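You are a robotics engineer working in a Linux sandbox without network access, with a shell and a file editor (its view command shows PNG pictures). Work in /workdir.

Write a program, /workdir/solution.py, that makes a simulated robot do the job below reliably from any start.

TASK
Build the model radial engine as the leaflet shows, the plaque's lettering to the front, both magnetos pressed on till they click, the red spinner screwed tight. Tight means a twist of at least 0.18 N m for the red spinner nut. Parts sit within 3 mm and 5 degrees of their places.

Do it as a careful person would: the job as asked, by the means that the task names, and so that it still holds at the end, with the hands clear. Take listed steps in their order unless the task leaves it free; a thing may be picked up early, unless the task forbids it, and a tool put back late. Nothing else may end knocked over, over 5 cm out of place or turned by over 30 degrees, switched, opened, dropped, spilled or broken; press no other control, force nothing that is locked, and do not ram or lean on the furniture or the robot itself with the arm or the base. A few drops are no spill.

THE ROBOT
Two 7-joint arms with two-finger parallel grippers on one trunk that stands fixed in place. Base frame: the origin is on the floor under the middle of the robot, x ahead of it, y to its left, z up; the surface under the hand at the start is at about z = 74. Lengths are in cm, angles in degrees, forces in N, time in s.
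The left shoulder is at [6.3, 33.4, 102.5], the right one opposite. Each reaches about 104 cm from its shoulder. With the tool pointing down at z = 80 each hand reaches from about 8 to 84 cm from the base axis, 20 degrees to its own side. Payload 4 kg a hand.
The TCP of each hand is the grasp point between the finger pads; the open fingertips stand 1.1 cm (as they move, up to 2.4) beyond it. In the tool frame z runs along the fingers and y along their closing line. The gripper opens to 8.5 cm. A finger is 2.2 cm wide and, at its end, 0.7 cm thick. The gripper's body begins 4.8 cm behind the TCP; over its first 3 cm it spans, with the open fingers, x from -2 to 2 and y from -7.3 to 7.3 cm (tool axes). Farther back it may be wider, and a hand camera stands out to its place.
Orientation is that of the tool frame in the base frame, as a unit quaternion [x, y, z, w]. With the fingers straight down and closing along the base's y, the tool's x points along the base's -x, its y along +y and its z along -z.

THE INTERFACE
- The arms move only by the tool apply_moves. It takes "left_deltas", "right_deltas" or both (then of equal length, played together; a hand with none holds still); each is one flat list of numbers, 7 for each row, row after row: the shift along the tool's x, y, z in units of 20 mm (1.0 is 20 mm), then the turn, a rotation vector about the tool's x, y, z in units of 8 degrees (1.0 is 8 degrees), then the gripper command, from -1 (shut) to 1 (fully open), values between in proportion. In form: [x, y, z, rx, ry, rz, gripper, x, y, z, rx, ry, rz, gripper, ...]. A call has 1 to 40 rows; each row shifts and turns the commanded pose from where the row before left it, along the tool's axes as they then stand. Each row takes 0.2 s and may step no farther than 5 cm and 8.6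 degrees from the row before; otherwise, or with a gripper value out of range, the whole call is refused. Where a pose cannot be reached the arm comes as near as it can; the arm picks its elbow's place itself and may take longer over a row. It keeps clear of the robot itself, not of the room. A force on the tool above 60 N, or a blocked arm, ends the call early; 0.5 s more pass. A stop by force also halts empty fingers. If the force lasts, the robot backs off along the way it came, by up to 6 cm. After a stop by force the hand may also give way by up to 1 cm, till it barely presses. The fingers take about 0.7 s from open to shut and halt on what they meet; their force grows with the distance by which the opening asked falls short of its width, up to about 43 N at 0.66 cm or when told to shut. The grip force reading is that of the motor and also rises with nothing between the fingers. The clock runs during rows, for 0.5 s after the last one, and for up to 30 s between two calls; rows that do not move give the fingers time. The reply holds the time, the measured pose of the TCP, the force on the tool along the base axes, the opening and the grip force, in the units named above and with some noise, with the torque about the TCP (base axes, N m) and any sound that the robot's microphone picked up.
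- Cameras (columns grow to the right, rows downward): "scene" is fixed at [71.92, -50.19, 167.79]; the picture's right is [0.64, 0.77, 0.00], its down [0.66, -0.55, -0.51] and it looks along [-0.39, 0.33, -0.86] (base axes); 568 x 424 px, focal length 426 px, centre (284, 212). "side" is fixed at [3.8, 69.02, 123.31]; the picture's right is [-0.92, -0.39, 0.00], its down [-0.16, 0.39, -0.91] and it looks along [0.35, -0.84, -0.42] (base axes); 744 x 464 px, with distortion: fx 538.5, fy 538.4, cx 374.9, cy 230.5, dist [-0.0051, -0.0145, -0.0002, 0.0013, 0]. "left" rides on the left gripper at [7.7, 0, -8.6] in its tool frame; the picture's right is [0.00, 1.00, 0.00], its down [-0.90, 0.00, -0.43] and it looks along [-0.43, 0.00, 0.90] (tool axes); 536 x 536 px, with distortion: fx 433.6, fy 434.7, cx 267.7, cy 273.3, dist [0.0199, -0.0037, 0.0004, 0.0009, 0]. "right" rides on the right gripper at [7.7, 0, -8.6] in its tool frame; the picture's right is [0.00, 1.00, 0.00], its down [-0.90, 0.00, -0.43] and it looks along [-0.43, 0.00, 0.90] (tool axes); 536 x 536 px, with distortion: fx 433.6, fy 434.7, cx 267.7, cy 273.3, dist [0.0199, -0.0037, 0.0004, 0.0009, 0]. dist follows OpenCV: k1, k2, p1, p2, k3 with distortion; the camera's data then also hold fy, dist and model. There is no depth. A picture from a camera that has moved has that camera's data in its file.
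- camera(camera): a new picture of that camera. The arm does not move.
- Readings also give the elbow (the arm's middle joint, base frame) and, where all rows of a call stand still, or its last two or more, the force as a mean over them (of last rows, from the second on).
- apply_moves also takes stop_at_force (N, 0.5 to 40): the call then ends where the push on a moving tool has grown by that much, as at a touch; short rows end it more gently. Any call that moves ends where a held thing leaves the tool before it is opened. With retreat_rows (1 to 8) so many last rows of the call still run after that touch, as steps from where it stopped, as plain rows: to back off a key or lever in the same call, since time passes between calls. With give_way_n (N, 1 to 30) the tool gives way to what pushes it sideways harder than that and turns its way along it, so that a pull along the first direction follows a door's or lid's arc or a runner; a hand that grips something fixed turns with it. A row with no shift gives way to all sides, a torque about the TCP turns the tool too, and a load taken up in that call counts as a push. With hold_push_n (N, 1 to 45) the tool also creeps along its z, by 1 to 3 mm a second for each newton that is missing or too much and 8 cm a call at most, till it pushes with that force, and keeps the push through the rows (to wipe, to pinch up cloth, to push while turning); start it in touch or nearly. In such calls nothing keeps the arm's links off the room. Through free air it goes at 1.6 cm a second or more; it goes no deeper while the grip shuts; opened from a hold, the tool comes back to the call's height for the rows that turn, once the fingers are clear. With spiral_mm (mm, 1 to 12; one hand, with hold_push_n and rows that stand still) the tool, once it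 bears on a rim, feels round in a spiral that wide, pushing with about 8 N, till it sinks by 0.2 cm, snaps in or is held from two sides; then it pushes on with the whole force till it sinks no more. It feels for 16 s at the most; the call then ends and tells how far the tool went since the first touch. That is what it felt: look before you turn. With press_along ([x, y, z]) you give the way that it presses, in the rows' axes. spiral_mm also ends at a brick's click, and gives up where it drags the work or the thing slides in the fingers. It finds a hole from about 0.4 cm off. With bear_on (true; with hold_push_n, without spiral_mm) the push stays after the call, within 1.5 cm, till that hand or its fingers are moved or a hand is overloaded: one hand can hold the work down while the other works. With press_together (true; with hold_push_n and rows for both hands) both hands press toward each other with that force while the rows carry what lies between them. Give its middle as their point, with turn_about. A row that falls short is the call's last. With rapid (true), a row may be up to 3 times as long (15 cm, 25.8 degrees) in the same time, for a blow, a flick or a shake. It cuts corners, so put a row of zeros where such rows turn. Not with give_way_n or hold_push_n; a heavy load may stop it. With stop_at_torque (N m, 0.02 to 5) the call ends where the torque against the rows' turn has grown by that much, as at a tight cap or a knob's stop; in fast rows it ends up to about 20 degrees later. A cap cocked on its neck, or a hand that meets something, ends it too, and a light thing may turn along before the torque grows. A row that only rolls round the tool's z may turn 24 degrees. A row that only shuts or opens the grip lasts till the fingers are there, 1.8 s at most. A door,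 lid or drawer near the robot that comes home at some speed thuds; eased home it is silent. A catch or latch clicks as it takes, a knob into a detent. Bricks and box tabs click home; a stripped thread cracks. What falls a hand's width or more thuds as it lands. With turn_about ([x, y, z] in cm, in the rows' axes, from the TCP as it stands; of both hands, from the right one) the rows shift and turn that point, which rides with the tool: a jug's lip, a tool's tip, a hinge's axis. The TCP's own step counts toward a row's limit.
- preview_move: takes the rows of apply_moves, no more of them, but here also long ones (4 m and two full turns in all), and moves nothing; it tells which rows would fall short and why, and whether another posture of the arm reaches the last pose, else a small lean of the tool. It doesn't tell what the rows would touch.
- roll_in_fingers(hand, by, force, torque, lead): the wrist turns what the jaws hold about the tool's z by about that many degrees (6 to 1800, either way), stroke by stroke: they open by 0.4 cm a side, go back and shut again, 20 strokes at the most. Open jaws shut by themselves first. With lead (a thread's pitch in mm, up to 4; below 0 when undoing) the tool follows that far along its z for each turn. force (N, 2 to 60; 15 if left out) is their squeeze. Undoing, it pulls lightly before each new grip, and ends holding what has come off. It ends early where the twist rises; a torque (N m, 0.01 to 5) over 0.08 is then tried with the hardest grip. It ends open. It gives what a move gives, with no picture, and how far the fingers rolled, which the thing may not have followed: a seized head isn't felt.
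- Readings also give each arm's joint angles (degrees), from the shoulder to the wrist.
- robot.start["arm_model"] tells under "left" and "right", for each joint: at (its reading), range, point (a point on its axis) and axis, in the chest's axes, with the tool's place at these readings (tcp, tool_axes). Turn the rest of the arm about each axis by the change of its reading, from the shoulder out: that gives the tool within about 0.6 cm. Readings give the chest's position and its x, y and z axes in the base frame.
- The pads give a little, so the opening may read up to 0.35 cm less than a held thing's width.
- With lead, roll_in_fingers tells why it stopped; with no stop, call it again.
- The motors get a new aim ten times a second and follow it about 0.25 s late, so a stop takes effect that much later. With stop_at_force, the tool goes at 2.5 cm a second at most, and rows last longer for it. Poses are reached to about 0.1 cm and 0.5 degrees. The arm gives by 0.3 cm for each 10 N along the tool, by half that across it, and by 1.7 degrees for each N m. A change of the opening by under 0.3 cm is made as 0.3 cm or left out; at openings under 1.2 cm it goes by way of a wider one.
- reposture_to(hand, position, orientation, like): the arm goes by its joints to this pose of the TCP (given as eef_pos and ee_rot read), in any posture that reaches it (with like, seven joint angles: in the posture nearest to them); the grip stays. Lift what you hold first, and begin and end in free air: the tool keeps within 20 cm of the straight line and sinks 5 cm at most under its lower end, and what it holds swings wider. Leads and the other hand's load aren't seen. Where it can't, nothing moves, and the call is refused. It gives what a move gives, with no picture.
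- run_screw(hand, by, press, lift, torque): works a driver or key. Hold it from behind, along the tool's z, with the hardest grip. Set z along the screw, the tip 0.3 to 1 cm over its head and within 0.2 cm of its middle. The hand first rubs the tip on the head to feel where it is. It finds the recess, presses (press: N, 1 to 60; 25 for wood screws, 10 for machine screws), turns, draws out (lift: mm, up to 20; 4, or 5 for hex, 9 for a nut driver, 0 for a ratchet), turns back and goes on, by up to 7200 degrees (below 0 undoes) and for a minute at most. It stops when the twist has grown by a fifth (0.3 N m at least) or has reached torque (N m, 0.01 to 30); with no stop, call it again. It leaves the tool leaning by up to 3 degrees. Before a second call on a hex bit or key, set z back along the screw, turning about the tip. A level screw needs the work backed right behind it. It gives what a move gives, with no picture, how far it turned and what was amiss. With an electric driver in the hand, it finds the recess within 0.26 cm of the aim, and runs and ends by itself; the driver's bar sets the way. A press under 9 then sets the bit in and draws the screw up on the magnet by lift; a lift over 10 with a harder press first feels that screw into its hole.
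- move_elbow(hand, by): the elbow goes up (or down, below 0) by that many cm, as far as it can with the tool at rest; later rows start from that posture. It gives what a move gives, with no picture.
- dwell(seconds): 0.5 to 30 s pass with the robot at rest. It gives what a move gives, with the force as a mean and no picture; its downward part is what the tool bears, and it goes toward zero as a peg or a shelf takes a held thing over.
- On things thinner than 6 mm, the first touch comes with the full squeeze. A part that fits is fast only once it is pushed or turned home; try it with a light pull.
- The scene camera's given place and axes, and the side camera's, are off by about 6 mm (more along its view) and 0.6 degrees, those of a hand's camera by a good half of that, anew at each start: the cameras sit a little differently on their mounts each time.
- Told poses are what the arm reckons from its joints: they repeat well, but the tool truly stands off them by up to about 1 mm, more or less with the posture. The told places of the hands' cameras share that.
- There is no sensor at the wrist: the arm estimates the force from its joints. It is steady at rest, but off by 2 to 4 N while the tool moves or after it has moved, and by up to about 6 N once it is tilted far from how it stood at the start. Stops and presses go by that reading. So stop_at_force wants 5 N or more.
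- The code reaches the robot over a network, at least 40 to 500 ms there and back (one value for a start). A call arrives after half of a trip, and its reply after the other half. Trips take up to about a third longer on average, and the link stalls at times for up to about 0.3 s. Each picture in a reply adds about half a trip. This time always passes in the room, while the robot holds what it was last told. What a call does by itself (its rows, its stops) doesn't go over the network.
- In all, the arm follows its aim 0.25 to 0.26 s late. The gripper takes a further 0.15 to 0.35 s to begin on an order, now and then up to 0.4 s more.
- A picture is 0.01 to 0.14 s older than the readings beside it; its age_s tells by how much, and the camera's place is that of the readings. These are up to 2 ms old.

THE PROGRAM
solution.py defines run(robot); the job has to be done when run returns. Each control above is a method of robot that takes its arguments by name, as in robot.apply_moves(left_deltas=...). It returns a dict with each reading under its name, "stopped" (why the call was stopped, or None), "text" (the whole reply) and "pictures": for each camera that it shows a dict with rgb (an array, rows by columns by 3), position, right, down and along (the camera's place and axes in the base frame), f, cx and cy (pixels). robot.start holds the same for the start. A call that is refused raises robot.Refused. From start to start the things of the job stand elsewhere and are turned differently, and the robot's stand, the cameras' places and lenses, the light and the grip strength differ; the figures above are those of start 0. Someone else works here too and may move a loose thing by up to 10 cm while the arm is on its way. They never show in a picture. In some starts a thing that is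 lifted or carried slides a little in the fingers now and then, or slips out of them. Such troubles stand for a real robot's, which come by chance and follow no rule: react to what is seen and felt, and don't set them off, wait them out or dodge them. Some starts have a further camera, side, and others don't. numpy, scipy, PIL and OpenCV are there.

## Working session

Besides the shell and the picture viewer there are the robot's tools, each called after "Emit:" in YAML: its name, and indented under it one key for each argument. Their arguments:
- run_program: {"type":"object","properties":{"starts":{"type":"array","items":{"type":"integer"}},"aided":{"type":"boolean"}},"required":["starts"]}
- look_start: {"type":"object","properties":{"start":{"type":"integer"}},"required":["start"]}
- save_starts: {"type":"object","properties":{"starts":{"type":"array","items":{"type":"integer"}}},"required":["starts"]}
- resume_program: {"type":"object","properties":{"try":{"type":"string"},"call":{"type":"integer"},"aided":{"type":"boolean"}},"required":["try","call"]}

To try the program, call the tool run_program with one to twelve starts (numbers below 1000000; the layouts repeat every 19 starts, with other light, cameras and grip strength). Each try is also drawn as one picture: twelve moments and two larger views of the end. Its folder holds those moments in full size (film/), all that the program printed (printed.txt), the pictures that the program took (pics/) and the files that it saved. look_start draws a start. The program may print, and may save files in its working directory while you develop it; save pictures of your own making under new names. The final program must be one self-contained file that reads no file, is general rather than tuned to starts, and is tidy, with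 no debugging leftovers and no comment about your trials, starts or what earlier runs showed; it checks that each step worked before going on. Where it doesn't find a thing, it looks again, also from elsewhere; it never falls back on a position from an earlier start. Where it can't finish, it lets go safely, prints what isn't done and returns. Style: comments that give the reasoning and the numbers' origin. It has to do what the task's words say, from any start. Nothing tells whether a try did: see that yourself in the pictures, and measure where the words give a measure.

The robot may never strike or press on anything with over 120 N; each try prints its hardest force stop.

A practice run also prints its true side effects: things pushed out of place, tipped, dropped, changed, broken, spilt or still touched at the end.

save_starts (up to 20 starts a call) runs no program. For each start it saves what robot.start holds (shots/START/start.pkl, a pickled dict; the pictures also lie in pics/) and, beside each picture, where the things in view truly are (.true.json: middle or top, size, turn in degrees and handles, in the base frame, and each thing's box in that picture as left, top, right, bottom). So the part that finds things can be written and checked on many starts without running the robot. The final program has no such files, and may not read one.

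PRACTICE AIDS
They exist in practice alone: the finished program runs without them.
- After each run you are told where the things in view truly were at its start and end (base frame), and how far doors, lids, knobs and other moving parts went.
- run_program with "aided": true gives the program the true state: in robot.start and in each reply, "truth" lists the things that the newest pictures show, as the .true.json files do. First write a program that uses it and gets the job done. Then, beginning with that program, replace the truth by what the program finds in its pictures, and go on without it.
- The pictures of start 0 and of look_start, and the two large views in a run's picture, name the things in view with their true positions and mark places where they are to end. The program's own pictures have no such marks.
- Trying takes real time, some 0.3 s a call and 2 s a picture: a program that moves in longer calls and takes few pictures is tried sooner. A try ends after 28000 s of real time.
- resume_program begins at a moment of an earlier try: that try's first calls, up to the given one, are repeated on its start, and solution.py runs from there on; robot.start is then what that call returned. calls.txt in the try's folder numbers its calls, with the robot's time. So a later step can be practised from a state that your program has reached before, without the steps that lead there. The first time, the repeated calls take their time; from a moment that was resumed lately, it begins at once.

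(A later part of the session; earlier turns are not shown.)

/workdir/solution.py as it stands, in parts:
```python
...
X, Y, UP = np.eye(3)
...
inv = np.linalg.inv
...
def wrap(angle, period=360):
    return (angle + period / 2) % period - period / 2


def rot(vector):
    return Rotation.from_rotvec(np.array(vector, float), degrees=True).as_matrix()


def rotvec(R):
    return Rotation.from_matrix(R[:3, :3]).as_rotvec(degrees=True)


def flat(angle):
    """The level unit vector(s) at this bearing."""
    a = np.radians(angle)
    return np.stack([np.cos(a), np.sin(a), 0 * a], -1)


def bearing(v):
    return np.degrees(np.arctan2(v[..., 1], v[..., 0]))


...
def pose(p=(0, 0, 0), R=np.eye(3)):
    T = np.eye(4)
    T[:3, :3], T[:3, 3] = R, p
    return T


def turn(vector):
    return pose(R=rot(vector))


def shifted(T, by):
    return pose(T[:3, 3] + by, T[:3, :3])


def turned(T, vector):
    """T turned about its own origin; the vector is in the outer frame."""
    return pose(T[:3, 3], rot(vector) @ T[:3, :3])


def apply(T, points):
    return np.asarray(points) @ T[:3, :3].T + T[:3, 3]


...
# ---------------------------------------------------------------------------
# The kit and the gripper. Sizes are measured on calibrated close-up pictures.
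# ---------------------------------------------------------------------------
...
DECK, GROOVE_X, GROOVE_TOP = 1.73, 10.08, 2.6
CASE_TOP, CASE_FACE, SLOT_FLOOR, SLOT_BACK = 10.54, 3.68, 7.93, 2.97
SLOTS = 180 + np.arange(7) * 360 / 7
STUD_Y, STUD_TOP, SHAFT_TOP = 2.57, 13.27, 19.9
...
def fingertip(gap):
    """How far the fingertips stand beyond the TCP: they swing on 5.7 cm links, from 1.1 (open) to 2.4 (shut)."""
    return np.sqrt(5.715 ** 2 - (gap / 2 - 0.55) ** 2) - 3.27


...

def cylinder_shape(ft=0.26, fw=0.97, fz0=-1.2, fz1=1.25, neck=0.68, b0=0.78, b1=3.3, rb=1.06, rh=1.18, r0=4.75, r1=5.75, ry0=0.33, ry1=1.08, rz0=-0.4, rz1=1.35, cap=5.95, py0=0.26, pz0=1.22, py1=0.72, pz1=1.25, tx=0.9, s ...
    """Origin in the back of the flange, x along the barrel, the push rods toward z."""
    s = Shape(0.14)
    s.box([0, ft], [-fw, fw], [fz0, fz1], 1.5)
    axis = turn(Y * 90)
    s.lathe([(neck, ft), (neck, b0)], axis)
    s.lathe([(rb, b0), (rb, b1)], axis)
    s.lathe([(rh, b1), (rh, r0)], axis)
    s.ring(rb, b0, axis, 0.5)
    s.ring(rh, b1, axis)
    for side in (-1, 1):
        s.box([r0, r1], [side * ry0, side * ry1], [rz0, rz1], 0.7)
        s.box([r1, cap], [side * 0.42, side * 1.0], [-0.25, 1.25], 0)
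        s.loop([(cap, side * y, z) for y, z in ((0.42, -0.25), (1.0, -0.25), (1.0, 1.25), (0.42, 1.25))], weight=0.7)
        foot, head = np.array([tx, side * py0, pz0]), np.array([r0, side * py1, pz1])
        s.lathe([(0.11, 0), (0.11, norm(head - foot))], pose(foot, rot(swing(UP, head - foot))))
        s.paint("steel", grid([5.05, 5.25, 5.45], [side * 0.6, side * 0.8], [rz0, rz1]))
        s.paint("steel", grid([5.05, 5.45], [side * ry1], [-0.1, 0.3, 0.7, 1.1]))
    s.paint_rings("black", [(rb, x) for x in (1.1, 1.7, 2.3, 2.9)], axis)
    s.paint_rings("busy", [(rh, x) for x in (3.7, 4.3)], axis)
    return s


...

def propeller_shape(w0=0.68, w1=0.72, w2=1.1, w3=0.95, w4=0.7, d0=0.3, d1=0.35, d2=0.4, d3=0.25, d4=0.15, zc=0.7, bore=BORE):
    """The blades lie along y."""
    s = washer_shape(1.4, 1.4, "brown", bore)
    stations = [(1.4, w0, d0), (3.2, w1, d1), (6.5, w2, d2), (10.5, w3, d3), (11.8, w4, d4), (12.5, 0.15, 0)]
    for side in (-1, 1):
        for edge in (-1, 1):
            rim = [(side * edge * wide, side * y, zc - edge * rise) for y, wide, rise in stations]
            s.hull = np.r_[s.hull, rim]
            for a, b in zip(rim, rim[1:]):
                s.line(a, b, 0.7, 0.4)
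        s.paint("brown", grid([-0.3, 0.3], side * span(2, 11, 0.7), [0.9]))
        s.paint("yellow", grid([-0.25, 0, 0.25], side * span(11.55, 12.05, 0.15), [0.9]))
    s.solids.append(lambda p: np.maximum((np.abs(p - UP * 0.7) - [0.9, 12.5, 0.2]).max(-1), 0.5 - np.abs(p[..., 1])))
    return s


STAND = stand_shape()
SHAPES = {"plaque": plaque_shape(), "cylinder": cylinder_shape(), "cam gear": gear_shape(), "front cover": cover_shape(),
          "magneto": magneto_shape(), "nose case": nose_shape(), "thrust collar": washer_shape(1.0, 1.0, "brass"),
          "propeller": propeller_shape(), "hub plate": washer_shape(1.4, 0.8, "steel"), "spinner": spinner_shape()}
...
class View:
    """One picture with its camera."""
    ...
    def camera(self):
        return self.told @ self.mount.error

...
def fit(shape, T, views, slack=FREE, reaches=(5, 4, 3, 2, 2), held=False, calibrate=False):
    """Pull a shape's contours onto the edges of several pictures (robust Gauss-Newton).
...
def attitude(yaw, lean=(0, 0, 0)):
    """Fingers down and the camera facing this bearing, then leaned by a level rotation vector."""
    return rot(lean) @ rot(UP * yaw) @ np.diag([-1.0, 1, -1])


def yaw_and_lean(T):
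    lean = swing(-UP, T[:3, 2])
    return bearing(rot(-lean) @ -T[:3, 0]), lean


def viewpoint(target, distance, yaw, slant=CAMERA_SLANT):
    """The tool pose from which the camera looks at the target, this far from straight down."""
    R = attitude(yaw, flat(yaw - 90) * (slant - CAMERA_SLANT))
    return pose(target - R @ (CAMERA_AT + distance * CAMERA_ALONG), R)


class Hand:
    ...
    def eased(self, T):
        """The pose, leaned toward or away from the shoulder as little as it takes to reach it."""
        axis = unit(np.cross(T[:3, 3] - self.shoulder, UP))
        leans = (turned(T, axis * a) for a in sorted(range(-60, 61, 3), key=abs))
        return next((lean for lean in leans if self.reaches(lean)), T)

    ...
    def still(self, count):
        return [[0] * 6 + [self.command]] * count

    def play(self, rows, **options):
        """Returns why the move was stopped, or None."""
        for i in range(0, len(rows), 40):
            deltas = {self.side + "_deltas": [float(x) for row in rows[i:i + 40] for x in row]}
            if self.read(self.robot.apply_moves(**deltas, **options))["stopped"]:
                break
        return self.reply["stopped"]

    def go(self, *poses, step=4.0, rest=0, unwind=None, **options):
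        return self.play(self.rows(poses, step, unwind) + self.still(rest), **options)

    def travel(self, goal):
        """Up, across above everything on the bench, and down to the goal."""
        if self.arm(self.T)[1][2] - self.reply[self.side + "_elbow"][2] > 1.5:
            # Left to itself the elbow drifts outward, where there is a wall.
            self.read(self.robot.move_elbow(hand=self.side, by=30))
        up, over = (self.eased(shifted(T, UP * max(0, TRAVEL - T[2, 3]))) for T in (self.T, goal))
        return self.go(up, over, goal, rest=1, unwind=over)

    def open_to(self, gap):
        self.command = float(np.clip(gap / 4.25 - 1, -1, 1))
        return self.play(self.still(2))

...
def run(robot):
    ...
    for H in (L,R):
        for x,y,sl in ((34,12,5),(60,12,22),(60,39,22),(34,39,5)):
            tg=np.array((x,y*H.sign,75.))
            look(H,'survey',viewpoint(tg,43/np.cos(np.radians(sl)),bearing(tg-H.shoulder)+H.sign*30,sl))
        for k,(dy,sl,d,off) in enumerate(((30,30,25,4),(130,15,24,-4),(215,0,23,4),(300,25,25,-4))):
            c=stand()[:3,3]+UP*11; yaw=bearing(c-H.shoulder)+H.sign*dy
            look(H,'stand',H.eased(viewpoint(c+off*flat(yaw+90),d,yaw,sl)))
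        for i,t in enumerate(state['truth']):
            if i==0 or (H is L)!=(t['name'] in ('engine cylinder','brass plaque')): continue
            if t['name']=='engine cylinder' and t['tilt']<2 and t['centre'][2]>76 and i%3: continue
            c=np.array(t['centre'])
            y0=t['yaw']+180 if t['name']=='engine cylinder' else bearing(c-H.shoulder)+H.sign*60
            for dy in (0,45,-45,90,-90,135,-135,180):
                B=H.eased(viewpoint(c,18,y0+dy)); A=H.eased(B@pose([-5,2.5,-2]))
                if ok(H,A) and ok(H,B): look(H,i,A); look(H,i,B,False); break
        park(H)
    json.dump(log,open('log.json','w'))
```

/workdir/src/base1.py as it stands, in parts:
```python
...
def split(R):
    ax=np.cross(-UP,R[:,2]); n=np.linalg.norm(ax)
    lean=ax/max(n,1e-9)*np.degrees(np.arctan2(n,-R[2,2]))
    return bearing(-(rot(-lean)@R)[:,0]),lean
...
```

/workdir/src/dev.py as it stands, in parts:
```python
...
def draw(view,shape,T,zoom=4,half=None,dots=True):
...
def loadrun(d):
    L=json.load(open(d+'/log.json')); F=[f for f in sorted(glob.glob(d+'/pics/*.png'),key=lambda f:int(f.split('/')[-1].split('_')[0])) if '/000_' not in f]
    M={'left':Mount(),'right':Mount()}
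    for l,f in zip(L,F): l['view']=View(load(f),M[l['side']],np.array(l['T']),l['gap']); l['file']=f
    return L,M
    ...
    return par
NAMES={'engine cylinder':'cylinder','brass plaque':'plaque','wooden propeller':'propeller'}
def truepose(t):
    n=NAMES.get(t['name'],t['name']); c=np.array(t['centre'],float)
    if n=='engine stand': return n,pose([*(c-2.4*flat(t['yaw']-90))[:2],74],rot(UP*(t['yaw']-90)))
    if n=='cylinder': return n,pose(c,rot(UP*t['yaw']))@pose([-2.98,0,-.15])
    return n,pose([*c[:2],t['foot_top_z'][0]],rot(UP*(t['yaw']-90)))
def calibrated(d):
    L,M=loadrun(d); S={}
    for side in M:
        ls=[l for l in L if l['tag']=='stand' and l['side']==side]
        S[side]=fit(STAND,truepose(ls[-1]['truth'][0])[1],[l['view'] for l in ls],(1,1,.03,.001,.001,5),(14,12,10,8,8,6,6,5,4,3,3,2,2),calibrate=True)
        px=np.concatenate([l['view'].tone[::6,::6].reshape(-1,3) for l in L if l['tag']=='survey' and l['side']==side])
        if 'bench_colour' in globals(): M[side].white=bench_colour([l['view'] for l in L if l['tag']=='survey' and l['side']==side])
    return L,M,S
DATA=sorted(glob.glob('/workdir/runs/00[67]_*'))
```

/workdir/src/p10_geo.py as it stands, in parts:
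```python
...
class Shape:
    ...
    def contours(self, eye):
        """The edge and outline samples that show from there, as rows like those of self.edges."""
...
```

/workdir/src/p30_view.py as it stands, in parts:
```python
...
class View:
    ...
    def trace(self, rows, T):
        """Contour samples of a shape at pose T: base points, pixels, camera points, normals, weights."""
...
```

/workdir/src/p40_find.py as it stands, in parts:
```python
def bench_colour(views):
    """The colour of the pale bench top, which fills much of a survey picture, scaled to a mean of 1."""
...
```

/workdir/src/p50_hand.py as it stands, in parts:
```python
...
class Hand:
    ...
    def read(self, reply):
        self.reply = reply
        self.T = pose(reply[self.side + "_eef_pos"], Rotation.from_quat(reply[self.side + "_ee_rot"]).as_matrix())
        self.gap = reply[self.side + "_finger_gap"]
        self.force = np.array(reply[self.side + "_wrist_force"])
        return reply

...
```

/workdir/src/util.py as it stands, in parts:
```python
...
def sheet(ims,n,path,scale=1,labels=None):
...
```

View /workdir/v/a.png

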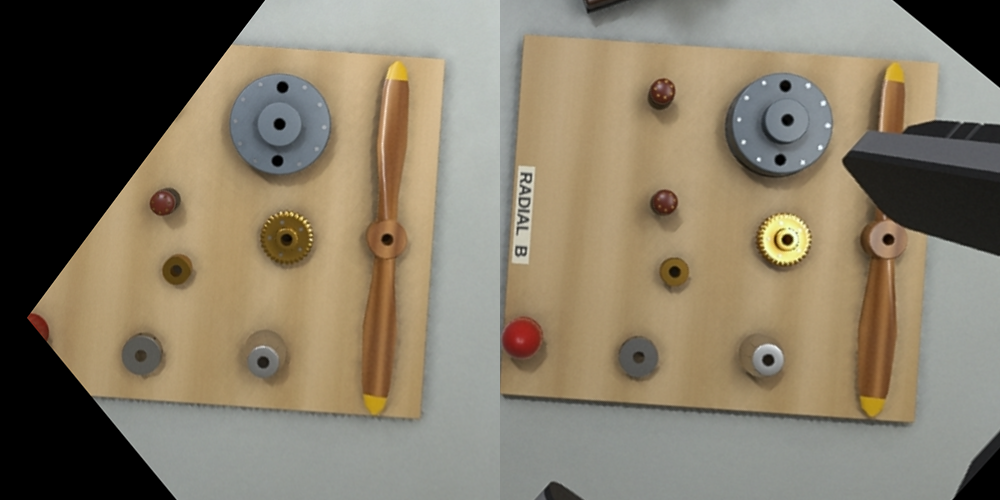

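```bash
cd /workdir && cat > src/exp1.py <<'E'

import json,pickle
np.set_printoptions(precision=2,suppress=True,linewidth=170)
NAMES={'engine cylinder':'cylinder','brass plaque':'plaque','wooden propeller':'propeller'}
def truepose(t):
    n=NAMES.get(t['name'],t['name']); c=np.array(t['centre'],float)
    if n=='engine stand': return n,pose([*(c-2.4*flat(t['yaw']-90))[:2],74],rot(UP*(t['yaw']-90)))
    if n=='cylinder': return n,pose(c,rot(UP*t['yaw']))@pose([-2.98,0,-.1])
    return n,pose([*c[:2],t['foot_top_z'][0]],rot(UP*(t['yaw']-90)))
def d6(A,B):
    D=inv(A)@B; return np.r_[D[:3,3],rotvec(D)]
def say(H):
    return ' | '.join(l for l in H.reply['text'].split('\n') if not l.startswith(('left_','right_','chest','time_s','truth')))[:420]+' F=%s'%H.force
class Exp:
    def __init__(s,robot):
        s.robot=robot; s.L=Hand(robot,'left'); s.R=Hand(robot,'right'); s.truth=robot.start.get('truth'); s.S={}; s.log=[]
    def pic(s,H,tag=''):
        r=s.robot.camera(camera=H.side); s.truth=r['truth']
        s.log.append(dict(tag=tag,side=H.side,T=H.T.tolist(),gap=H.gap,truth=r['truth'])); json.dump(s.log,open('log.json','w'))
        return View(r['pictures'][H.side],H.mount,H.T,H.gap)
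    def park(s,H): H.travel(pose([36,40*H.sign,106],attitude(60*H.sign)))
    def calib(s,H):
        V=[]
        for dy,sl,d,off in ((30,30,25,4),(130,15,24,-4),(215,0,23,4),(300,25,25,-4)):
            c=truepose(s.truth[0])[1][:3,3]+UP*11; yaw=bearing(c-H.shoulder)+H.sign*dy
            H.travel(H.eased(viewpoint(c+off*flat(yaw+90),d,yaw,sl))); V.append(s.pic(H,'stand'))
        s.S[H],sc=fit(STAND,truepose(s.truth[0])[1],V,(1,1,.03,.001,.001,5),(14,12,10,8,8,6,6,5,4,3,3,2,2),calibrate=True); print('calib',sc)
    def pick(s,H,name,P,width,tipz,x=0,pitch=0,yaw=None):
        sh=SHAPES[name]
        def tool(P): 
            y=bearing(P[:3,0])+180 if yaw is None else yaw
            return pose(apply(P,[x,0,tipz]),attitude(y))@turn(Y*pitch)@pose([0,0,-fingertip(width)])
        c=apply(P,sh.hull.mean(0)); B=H.eased(viewpoint(c,18,yaw_and_lean(tool(P))[0])); A=H.eased(B@pose([-5,2.5,-2]))
        H.command=1.; H.travel(A); V=[s.pic(H,name)]; H.go(B,rest=1); V.append(s.pic(H,name))
        P2,sc=fit(sh,P,V,(1,1,.1,.001,.001,10),(8,6,5,4,3,2,2)); print('==',name,'fit',d6(P,P2),round(sc,2)); P=P2
        T=tool(P); H.open_to(width+1.0)
        H.go(T@pose([0,0,-4]),rest=1); H.go(T@pose([0,0,-3]),rest=1); st=H.go(T,step=.5,rest=1,stop_at_force=8); print('at grip',st,d6(T,H.T))
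        H.command=-1.; H.play(H.still(4)); print('gap',H.gap,H.reply[H.side+'_grasp_force'],say(H))
        G=inv(H.T)@P; H.go(shifted(H.T,UP*3),step=1); return G
    def put(s,H,name,G,seat,entry,free_yaw=None,short=0,push=None,release=True):
        sh=SHAPES[name]
        def tool(h):
            T=s.S[H]@shifted(seat,UP*h)
            if free_yaw is not None: T=turned(T,UP*wrap(free_yaw-yaw_and_lean(T@inv(G))[0]))
            return T@inv(G)
        H.travel(tool(entry+2)); v=s.pic(H,'over '+name)
        S2,sc=fit(STAND,s.S[H],[v],(1,1,.05,.001,.001,5),(8,6,4,3,2,2)); print('stand',d6(s.S[H],S2),round(sc,2)); s.S[H]=S2
        G2,sc=fit(sh,G,[v],(.15,.1,.05,1,2,2),(8,6,5,4,3,2,2),held=True); print('held',G[:3,3],G2[:3,3],rotvec(G2@inv(G)),round(sc,2)); G=G2
        H.go(tool(entry+1),rest=1); H.go(tool(entry+.3),rest=1); print('above',d6(tool(entry+.3),H.T),H.force)
        st=H.go(tool(short-.3*(short==0)),step=.3,stop_at_force=7); print('down',d6(s.S[H]@seat,H.T@G)[:3],say(H))
        if (H.T@G)[2,3]-(s.S[H]@seat)[2,3]>short+.4:
            H.play(H.still(10),hold_push_n=8,spiral_mm=4); print('spiral',d6(s.S[H]@seat,H.T@G)[:3],say(H))
        if push: H.play(H.still(10),hold_push_n=push); print('push',d6(s.S[H]@seat,H.T@G)[:3],say(H))
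        s.pic(H,'seated '+name)
        if release:
            H.open_to(H.gap+1); print('open',say(H)); H.go(shifted(H.T,UP*(entry+3)),step=1.5,rest=1); v=s.pic(H,'after '+name)
def run(robot):
    e=Exp(robot); L,R=e.L,e.R; T0=[truepose(t)[1] for t in e.truth]
    e.park(R); e.calib(L)
    G=e.pick(L,'plaque',T0[8],.3,1.3,yaw=bearing(T0[8][:3,0])-90); e.put(L,'plaque',G,pose([GROOVE_X,0,DECK]),.9)
    for i,k,x in ((7,4,4.0),(5,5,3.2),(1,6,2.4)):
        G=e.pick(L,'cylinder',T0[i],2.5,-.85,x); e.put(L,'cylinder',G,turn(UP*SLOTS[k])@pose([SLOT_BACK+.1,0,SLOT_FLOOR+1.2]),2.6)
    e.park(L); e.calib(R); ya=-60
    G=e.pick(R,'cam gear',T0[9],3.78,.2,yaw=ya); e.put(R,'cam gear',G,pose(UP*CASE_TOP),SHAFT_TOP-CASE_TOP,ya)
    G=e.pick(R,'front cover',T0[10],2.94,2.0,yaw=bearing(T0[10][:3,0])+180); e.put(R,'front cover',G,pose(UP*CASE_TOP,rot(UP*180)),SHAFT_TOP-CASE_TOP)
    e.park(R)
E
cat > build.sh <<'E'
#!/bin/sh
cd /workdir; cat src/p[0-9]*.py $1 > solution.py
E
chmod +x build.sh; ./build.sh src/exp1.py; python3 -c "import solution"
```

```text
(no output)
```

Emit:
run_program:
  starts: [19]
  aided: true

```text
start 19: the program ran to its end; ended at 333 s after 142 calls; force stops 0; side effects: none; picture: runs/008_start19/film.png
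truly, at the start (base frame, cm): engine stand middle [37.4, -11.4, 83.9], turned 109.0 degrees; engine cylinder middle [29.0, 15.3, 76.3], turned -19.0 degrees; engine cylinder middle [25.9, 8.6, 76.2], turned -30.0 degrees; engine cylinder middle [26.8, 2.5, 76.2], turned -4.0 degrees; engine cylinder middle [38.0, 21.7, 76.3], turned 2.0 degrees; engine cylinder middle [44.3, 10.3, 76.3], turned -81.0 degrees; engine cylinder middle [40.8, 28.8, 75.3], turned 4.0 degrees; engine cylinder middle [38.8, 11.5, 76.3], turned 64.0 degrees; brass plaque middle [47.5, 9.0, 76.2], turned -88.0 degrees; cam gear middle [45.0, -36.8, 75.6], turned 178.0 degrees; front cover middle [44.5, -28.8, 76.3], turned -94.0 degrees; nose case middle [43.4, -45.0, 76.0], turned -94.0 degrees; thrust collar middle [37.2, -39.1, 75.4], turned -121.0 degrees; wooden propeller middle [52.0, -36.8, 75.6], turned -94.0 degrees; hub plate middle [34.7, -45.1, 75.3], turned -174.0 degrees; magneto middle [36.2, -26.6, 76.0], turned 73.0 degrees
truly, at the end (base frame, cm): engine stand middle [37.2, -11.5, 83.9], turned 108.0 degrees; engine cylinder middle [29.9, -8.9, 83.3], turned 147.0 degrees; engine cylinder middle [25.9, 8.6, 76.2], turned -30.0 degrees; engine cylinder middle [26.8, 2.5, 76.2], turned -4.0 degrees; engine cylinder middle [38.0, 21.7, 76.3], turned 2.0 degrees; engine cylinder middle [35.6, -1.2, 75.8], turned -113.0 degrees; engine cylinder middle [40.8, 28.8, 75.3], turned 4.0 degrees; engine cylinder middle [39.3, -8.0, 83.3], turned 44.0 degrees; brass plaque middle [44.5, -9.1, 77.3], turned 108.0 degrees; cam gear middle [34.9, -12.2, 85.3], turned 175.0 degrees; front cover middle [44.6, -30.0, 76.3], turned -93.0 degrees; nose case middle [43.4, -45.0, 76.0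], turned -94.0 degrees; thrust collar middle [37.2, -39.1, 75.4], turned -121.0 degrees; wooden propeller middle [52.0, -36.8, 75.6], turned -94.0 degrees; hub plate middle [34.7, -45.1, 75.3], turned -174.0 degrees; magneto middle [36.2, -26.6, 76.0], turned 73.0 degrees
eft joints allow a turn about the tool's z of: [70.0, -310.0] | stopped in row 9 (left hand): the force on the tool changed by as much as was asked; the commanded pose now lies on the row's line, as far along as the tool got F=[-0.7  0.   3. ]
spiral [0.15 0.02 0.09] left joints allow a turn about the tool's z of: [70.0, -290.0] | the left tool went since the first touch: [-0.18, 0.07, -1.0] F=[-1.8 -0.7  6. ]
open left joints allow a turn about the tool's z of: [70.0, -290.0] F=[ 0.1 -0.1  0.4]
calib 0.6803466638734831
== cam gear fit [ 0.03 -0.03 -0.01 -0.    0.   -0.11] 0.51
at grip None [ 0.01 -0.06 -0.05 -0.1   0.06  0.16]
gap 3.8 27.8 right joints allow a turn about the tool's z of: [360.0, -120.0] F=[-1.7 -1.1  1.2]
stand [-0.01  0.   -0.04  0.   -0.   -0.02] 0.66
held [0.   0.05 2.56] [-0.02  0.05  2.56] [-0.04 -0.25  0.01] 0.45
above [-0.06  0.   -0.    0.02 -0.15 -0.25] [-0.8 -1.  -0.4]
down [0.02 0.03 2.02] right joints allow a turn about the tool's z of: [340.0, -170.0] | stopped in row 29 (right hand): the force on the tool changed by as much as was asked; the commanded pose now lies on the row's line, as far along as the tool got F=[-1.2 -0.9  1.7]
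spiral [-0.01 -0.01  2.03] right joints allow a turn about the tool's z of: [340.0, -170.0] | the right tool went since the first touch: [-0.02, -0.08, 0.01] | stopped in row 10 (right hand): it sank and bears again, or is held from two sides; the commanded pose is now the measured one F=[-2.8  1.7 -1.8]
open right joints allow a turn about the tool's z of: [340.0, -170.0] F=[-2.4  0.1 -1.2]
== front cover fit [-0.05 -0.06 -0.01 -0.    0.    0.12] 0.73
at grip None [ 0.06 -0.07  0.01 -0.23 -0.11  0.01]
gap 3.04 28.0 right joints allow a turn about the tool's z of: [360.0, -70.0] F=[-0.5 -0.4  0.3]
stand [ 0.04  0.   -0.   -0.   -0.   -0.01] 0.69
held [-0.04 -0.02  4.39] [-0.08 -0.05  4.4 ] [ 0.18  0.85 -0.88] 0.07
above [-0.05  0.05 -0.03 -0.34 -0.22  0.13] [-1.1 -0.9  1. ]
down [-0.03 -0.05  7.4 ] right joints allow a turn about the tool's z of: [340.0, -90.0] | stopped in row 10 (right hand): the force on the tool changed by as much as was asked; the commanded pose now lies on the row's line, as far along as the tool got F=[-0.5 -0.1  1.6]
spiral [ 0.11 -0.11  7.39] right joints allow a turn about the tool's z of: [340.0, -90.0] | the right tool went since the first touch: [-0.17, 0.0, 0.0] F=[ 3.4 -1.5  7.5]
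open right joints allow a turn about the tool's z of: [340.0, -90.0] F=[-0.2 -0.2 -0.8]
```

```bash
cd /workdir && sed -e 's/[a-z]* joints allow a turn about the tool.s z of: \[[^]]*\]//; s/; the commanded pose now lies.*got//' runs/008_start19/printed.txt | head -40; ls runs/008_start19/pics/*.png | wc -l
```

```text
calib 0.6917560384033385
== plaque fit [ 0.11  0.07 -0.09  0.    0.    0.01] 0.7
at grip None [ 0.02  0.    0.08 -0.32 -0.17  0.22]
gap 0.28 22.7  F=[ 1.1 -0.3  0. ]
stand [-0.05  0.02  0.08 -0.   -0.   -0.02] 0.73
held [-0.01 -0.01  3.67] [-0.08 -0.04  3.66] [-0.43  0.92 -0.01] 0.9
above [ 0.03 -0.04 -0.02  0.21  0.17  0.05] [ 0.  -0.5 -1.5]
down [0.02 0.05 0.18]  | stopped in row 6 (left hand): the force on the tool changed by as much as was asked F=[ 0.2 -0.8  0.2]
open  F=[ 0.6 -1.  -0.3]
== cylinder fit [-0.09  0.05 -0.05  0.   -0.   -0.22] 0.56
at grip None [-0.09 -0.05 -0.04 -0.06  0.1  -0.23]
gap 2.56 27.7  F=[-0.4  0.  -0.1]
stand [-0.06 -0.02 -0.04  0.    0.    0.04] 0.55
held [-3.96  0.    1.55] [-3.94  0.01  1.5 ] [ 0.65 -0.36  0.14] 0.63
above [ 0.03 -0.    0.08  0.02  0.    0.13] [-0.4  0.1  0.4]
down [ 0.14 -0.03  0.1 ]  F=[2.  2.4 5.5]
open  F=[ 0.5 -0.5  1.1]
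== cylinder fit [ 0.1   0.04 -0.07 -0.   -0.   -3.29] 0.37
at grip None [ 0.02  0.04 -0.07 -0.01  0.16 -0.13]
gap 2.56 27.8  F=[ 0.3 -0.9  0.1]
stand [ 0.09 -0.07 -0.02  0.   -0.   -0.06] 0.38
held [-3.24 -0.06  1.62] [-3.17 -0.2   1.66] [0.99 2.59 1.27] 0.54
above [ 0.2   0.06 -0.01  0.29  0.29 -0.02] [-0.5  5.  -1.1]
down [ 0.27 -0.07  2.41]  | stopped in row 4 (left hand): the force on the tool changed by as much as was asked F=[-0.6  0.6 -1. ]
spiral [-0.42  0.09 -0.77]  | the left tool went since the first touch: [0.07, -0.31, -0.5] | stopped in row 10 (left hand): it sank and bears again, or is held from two sides; the commanded pose is now the measured one F=[ 0.1 -0.9 -0.4]
open  F=[ 0.  -0.2 -0.2]
== cylinder fit [ 0.03 -0.11 -0.06 -0.    0.    0.12] 0.56
at grip None [0.01 0.09 0.03 0.02 0.11 0.24]
gap 2.56 27.9  F=[ 0.  -0.7  0.3]
stand [ 0.04  0.07  0.02 -0.   -0.    0.02] 0.54
held [-2.42 -0.09  1.53] [-2.45 -0.06  1.51] [ 0.55 -1.87  0.12] 0.51
above [-0.07 -0.04  0.   -0.03 -0.26 -0.14] [ 0.  -0.8 -0.9]
down [ 0.03 -0.01  1.  ]  | stopped in row 9 (left hand): the force on the tool changed by as much as was asked F=[-0.7  0.   3. ]
spiral [0.15 0.02 0.09]  | the left tool went since the first touch: [-0.18, 0.07, -1.0] F=[-1.8 -0.7  6. ]
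open  F=[ 0.1 -0.1  0.4]
calib 0.6803466638734831
== cam gear fit [ 0.03 -0.03 -0.01 -0.    0.   -0.11] 0.51
at grip None [ 0.01 -0.06 -0.05 -0.1   0.06  0.16]
gap 3.8 27.8  F=[-1.7 -1.1  1.2]
stand [-0.01  0.   -0.04  0.   -0.   -0.02] 0.66
42
```

```bash
cd /workdir && cat > /tmp/a.py <<'E'
exec(open('/workdir/src/dev.py').read())
L,M=loadrun('/workdir/runs/008_start19')
ls=[l for l in L if l['tag'].startswith(('over','seated','after'))]
ls=ls[:3]+ls[3:6]+[ls[6],ls[7],ls[9],ls[12],ls[13],ls[15]]
sheet([l['view'].rgb for l in ls],4,'/workdir/v/a.png',.75,[l['tag'] for l in ls])
E
python3 /tmp/a.py
```

```text
(no output)
```

View /workdir/v/a.png

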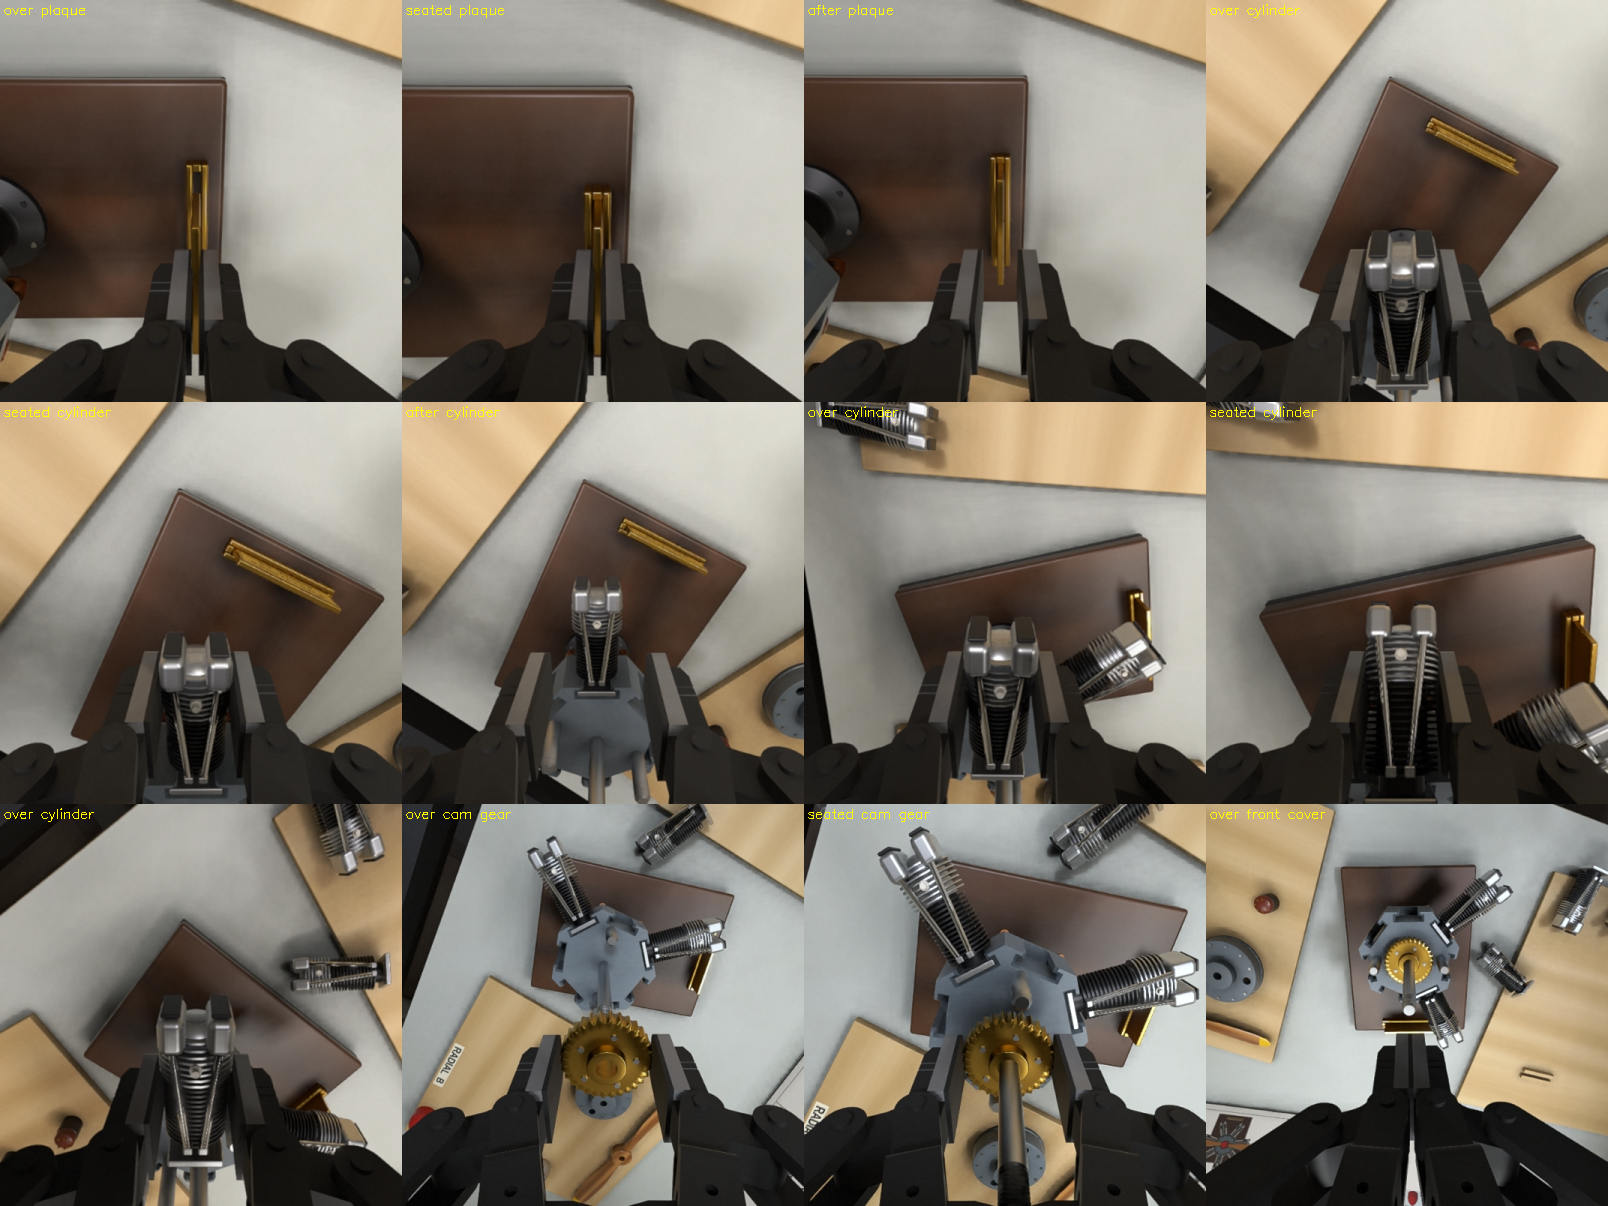

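```bash
cd /workdir && sed -n '120,135p' runs/008_start19/calls.txt | cut -c1-200; cat > /tmp/a.py <<'E'
exec(open('/workdir/src/dev.py').read())
L,M,S=calibrated('/workdir/runs/008_start19')
def d6(A,B):
    D=inv(A)@B; return np.r_[D[:3,3],rotvec(D)]
ims=[]
cs=[l for l in L if l['tag']=='cylinder']; ov=[l for l in L if l['tag']=='over cylinder']
for k,i in enumerate((7,5,1)):
    V=[l['view'] for l in cs[2*k:2*k+2]]; t=cs[2*k]['truth'][i]; P=truepose(t)[1]
    P2,sc=fit(SHAPES['cylinder'],P,V,(1,1,.1,.001,.001,10),(8,6,5,4,3,2,2)); print(t,d6(P,P2),sc)
    if k==1: ims+=[draw(v,SHAPES['cylinder'],P2,500) for v in V]
    v=ov[k]['view']
    for z in (1.3,1.6,1.9):
      for x in (-.2,0,.2):
        G=pose([(-4,-3.2,-2.4)[k]+x-(z-1.6),0,z],np.diag([1.,-1,-1]))
        G2,sc=fit(SHAPES['cylinder'],G,[v],(.5,.1,.5,3,5,2),(8,6,5,4,3,2,2),held=True); print(k,G2[:3,3],rotvec(G2@inv(G)),round(sc,3))
    if k==1: ims.append(draw(v,SHAPES['cylinder'],v.tool@G2,500)); ims.append(draw(v,STAND,S['left'][0],500,270))
sheet(ims,4,'/workdir/v/a.png')
E
python3 /tmp/a.py
```

```text
120 276.7 s camera
121 280.8 s apply_moves
122 281.1 s camera
123 282.9 s apply_moves
124 283.2 s camera
125 285.3 s apply_moves
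126 286.6 s apply_moves
127 287.8 s apply_moves
128 290.3 s apply_moves
129 292.4 s apply_moves
130 294.3 s apply_moves
131 296.4 s move_elbow
132 299.7 s apply_moves
133 300.2 s camera
134 301.7 s apply_moves
135 303.0 s apply_movesTraceback (most recent call last):
  File "/tmp/a.py", line 2, in <module>
    L,M,S=calibrated('/workdir/runs/008_start19')
          ~~~~~~~~~~^^^^^^^^^^^^^^^^^^^^^^^^^^^^^
  File "<string>", line 67, in calibrated
ValueError: need at least one array to concatenate
```

View /workdir/v/a.png

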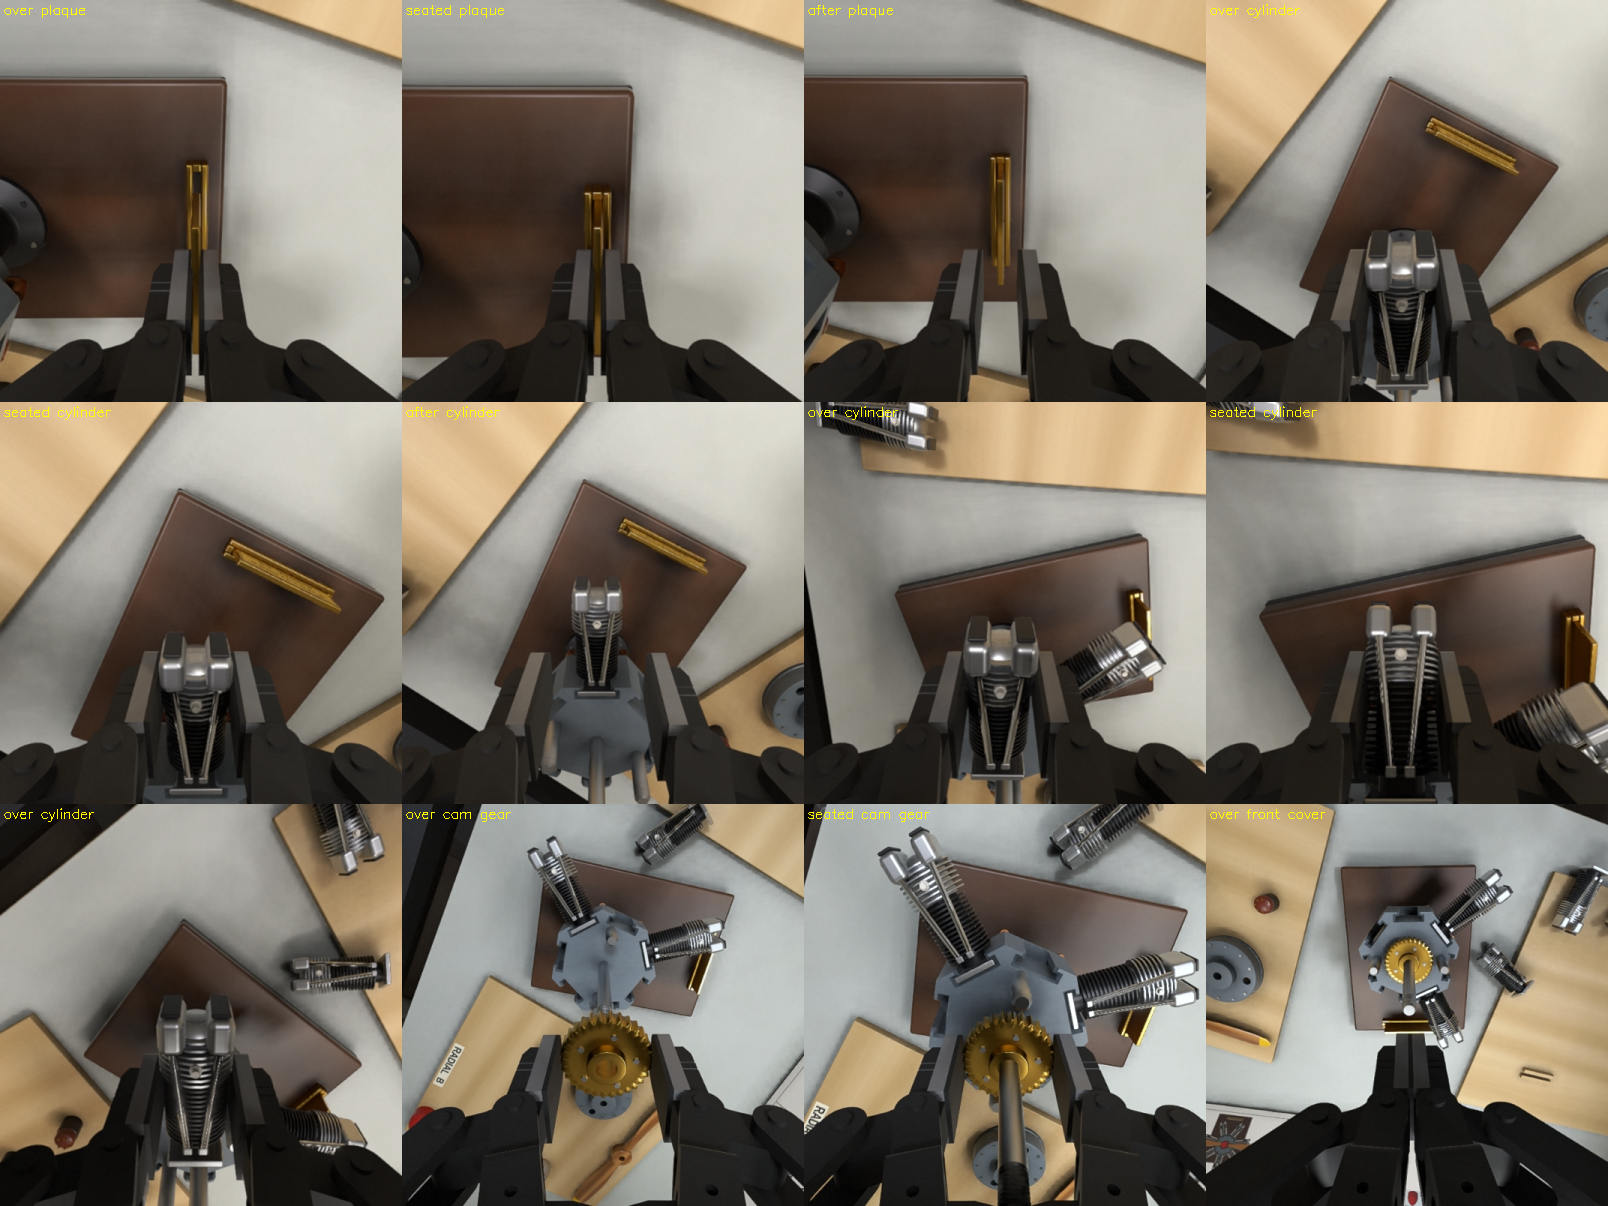

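```bash
cd /workdir && python3 - <<'E'
p='src/dev.py'; s=open(p).read()
a=s.index("        px=np.concatenate"); b=s.index("    return L,M,S")
s=s[:a]+"        sv=[l['view'] for l in L if l['tag']=='survey' and l['side']==side]\n        if sv: M[side].white=bench_colour(sv)\n"+s[b:]
s=s.replace("        S[side]=fit(","        if not ls: continue\n        S[side]=fit(")
s+='''
if os.path.exists('/workdir/v/a.png'): os.remove('/workdir/v/a.png')
def d6(A,B):
    D=inv(A)@B; return np.r_[D[:3,3],rotvec(D)]
'''
open(p,'w').write(s)
E
sed -i 's/,500)/,400)/g; s/,500,270/,400,270/' /tmp/a.py; python3 /tmp/a.py
```

```text
{'name': 'engine cylinder', 'centre': [38.8, 11.5, 76.3], 'size': [6.0, 2.6, 2.7], 'yaw': 64.0, 'tilt': 0, 'foot_top_z': [74.9, 77.6]} [-0.087  0.051 -0.005  0.    -0.    -0.226] 0.5591857304942947
0 [-4.144  0.018  1.58 ] [ 0.103 -0.64   0.387] 0.599
0 [-3.921  0.003  1.483] [ 0.832 -0.323  0.387] 0.624
0 [-3.572  0.01   1.361] [1.083 0.814 0.034] 0.566
0 [-3.975  0.008  1.534] [0.673 0.118 0.352] 0.604
0 [-3.924  0.005  1.485] [ 0.801 -0.335  0.351] 0.625
0 [-3.566  0.015  1.468] [0.891 3.304 0.029] 0.588
0 [-3.989  0.008  1.543] [0.647 0.047 0.361] 0.607
0 [-3.704  0.019  1.577] [ 0.73   3.911 -0.015] 0.589
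0 [-3.575  0.015  1.474] [0.919 3.252 0.027] 0.592
{'name': 'engine cylinder', 'centre': [44.2, 10.3, 76.3], 'size': [6.0, 2.6, 2.7], 'yaw': -86.0, 'tilt': 0, 'foot_top_z': [74.9, 77.6]} [ 0.114 -0.091 -0.002  0.    -0.    -0.398] 0.5669917515299951
1 [-3.257 -0.227  1.522] [1.147 1.036 1.74 ] 0.588
1 [-3.008 -0.223  1.436] [1.784 0.487 1.687] 0.517
1 [-2.696 -0.243  1.293] [2.592 1.573 1.85 ] 0.494
1 [-3.291 -0.222  1.544] [0.828 0.748 1.719] 0.568
1 [-3.2   -0.2    1.691] [1.01  2.316 1.463] 0.531
1 [-2.692 -0.234  1.26 ] [ 2.068 -0.11   1.915] 0.465
1 [-3.211 -0.21   1.633] [1.057 2.957 1.528] 0.58
1 [-3.235 -0.197  1.714] [0.821 2.075 1.485] 0.527
1 [-3.166 -0.161  1.862] [1.519 1.753 0.918] 0.392
{'name': 'engine cylinder', 'centre': [29.0, 15.3, 76.3], 'size': [6.0, 2.6, 2.7], 'yaw': -19.0, 'tilt': 0, 'foot_top_z': [74.9, 77.6]} [ 0.029 -0.113 -0.016 -0.     0.     0.121] 0.5643167702599554
2 [-2.526 -0.067  1.363] [ 1.391 -2.36   0.505] 0.457
2 [-2.474 -0.061  1.527] [ 0.22  -2.321  0.279] 0.568
2 [-1.892 -0.077  1.308] [0.828 0.587 0.425] 0.422
2 [-2.301 -0.089  1.46 ] [0.008 1.338 0.745] 0.514
2 [-2.465 -0.062  1.523] [ 0.284 -2.153  0.314] 0.561
2 [-2.23  -0.055  1.584] [-0.168  0.378  0.334] 0.431
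2 [-2.493 -0.058  1.649] [-0.846  2.908  0.176] 0.517
2 [-2.327 -0.069  1.708] [0.112 2.949 0.589] 0.492
2 [-2.574 -0.065  1.835] [-0.532 -1.576  0.138] 0.493
```

View /workdir/v/a.png

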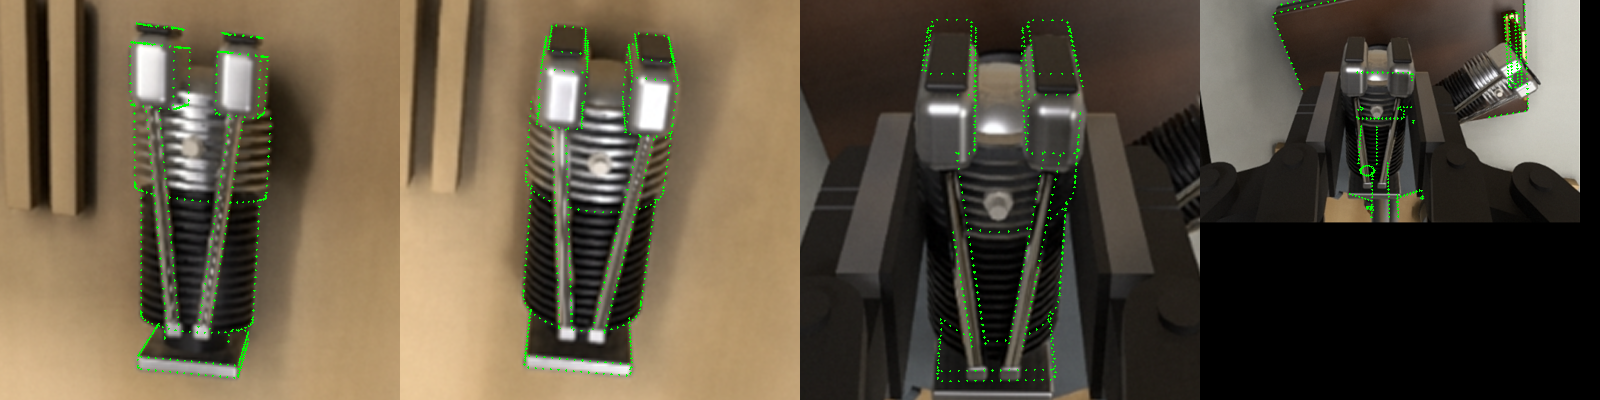

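```bash
cd /workdir && cat > /tmp/a.py <<'E'
exec(open('/workdir/src/dev.py').read())
L,M,S=calibrated('/workdir/runs/008_start19')
S0=S['left'][0]
print(M['left'].error[:3,3],rotvec(M['left'].error))
for l in L:
    if l['side']=='left' and l['tag'].startswith(('over','after','seated','stand')):
        S2,sc=fit(STAND,S0,[l['view']],(1,1,.05,.001,.001,5),(8,6,4,3,2,2)); print(l['tag'],d6(S0,S2),round(sc,2))
ov=[l for l in L if l['tag']=='over cylinder']; af=[l for l in L if l['tag']=='after cylinder']
def full(v,sh,T,z=1.5):
    rows=sh.contours(apply(inv(T),v.camera[:3,3])); _,uv,_,n,w=v.trace(rows,T)
    im=cv2.warpAffine(v.rgb,np.array([[z,0,0],[0,z,0]],float),(int(536*z),)*2,flags=cv2.INTER_CUBIC)
    for p in uv[w>0]*z: cv2.circle(im,tuple((p*8).round().astype(int)),6,(0,255,0),-1,cv2.LINE_8,3)
    return im
sheet([full(ov[1]['view'],STAND,S0)[200:],full(af[1]['view'],STAND,S0)[200:]],2,'/workdir/v/a.png')
E
python3 /tmp/a.py
```

```text
[ 0.122 -0.252  0.574] [ 0.005  0.301 -0.135]
stand [-0.002 -0.014 -0.013  0.    -0.    -0.011] 0.78
stand [ 0.001  0.029 -0.05  -0.     0.    -0.037] 0.71
stand [ 0.013  0.02  -0.042 -0.    -0.    -0.007] 0.66
stand [ 0.003 -0.017 -0.037  0.    -0.     0.023] 0.69
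over plaque [-0.05   0.022  0.085 -0.    -0.    -0.009] 0.74
seated plaque [-0.09   0.068  0.016 -0.    -0.    -0.396] 0.51
after plaque [-0.014  0.003  0.051 -0.    -0.     0.008] 0.71
over cylinder [-0.071 -0.006  0.031  0.     0.     0.073] 0.53
seated cylinder [-0.005 -0.009  0.07  -0.    -0.     0.025] 0.7
after cylinder [-0.062  0.    -0.02   0.     0.     0.091] 0.6
over cylinder [-0.02  -0.07  -0.005  0.    -0.    -0.056] 0.38
seated cylinder [-0.013 -0.077  0.045  0.    -0.     0.012] 0.47
after cylinder [-0.013 -0.072 -0.019 -0.     0.    -0.051] 0.56
over cylinder [ 0.026  0.007  0.036 -0.    -0.    -0.026] 0.55
seated cylinder [-0.144 -0.007  0.066 -0.     0.    -0.414] 0.66
after cylinder [-0.145 -0.018  0.028 -0.     0.    -0.427] 0.78
```

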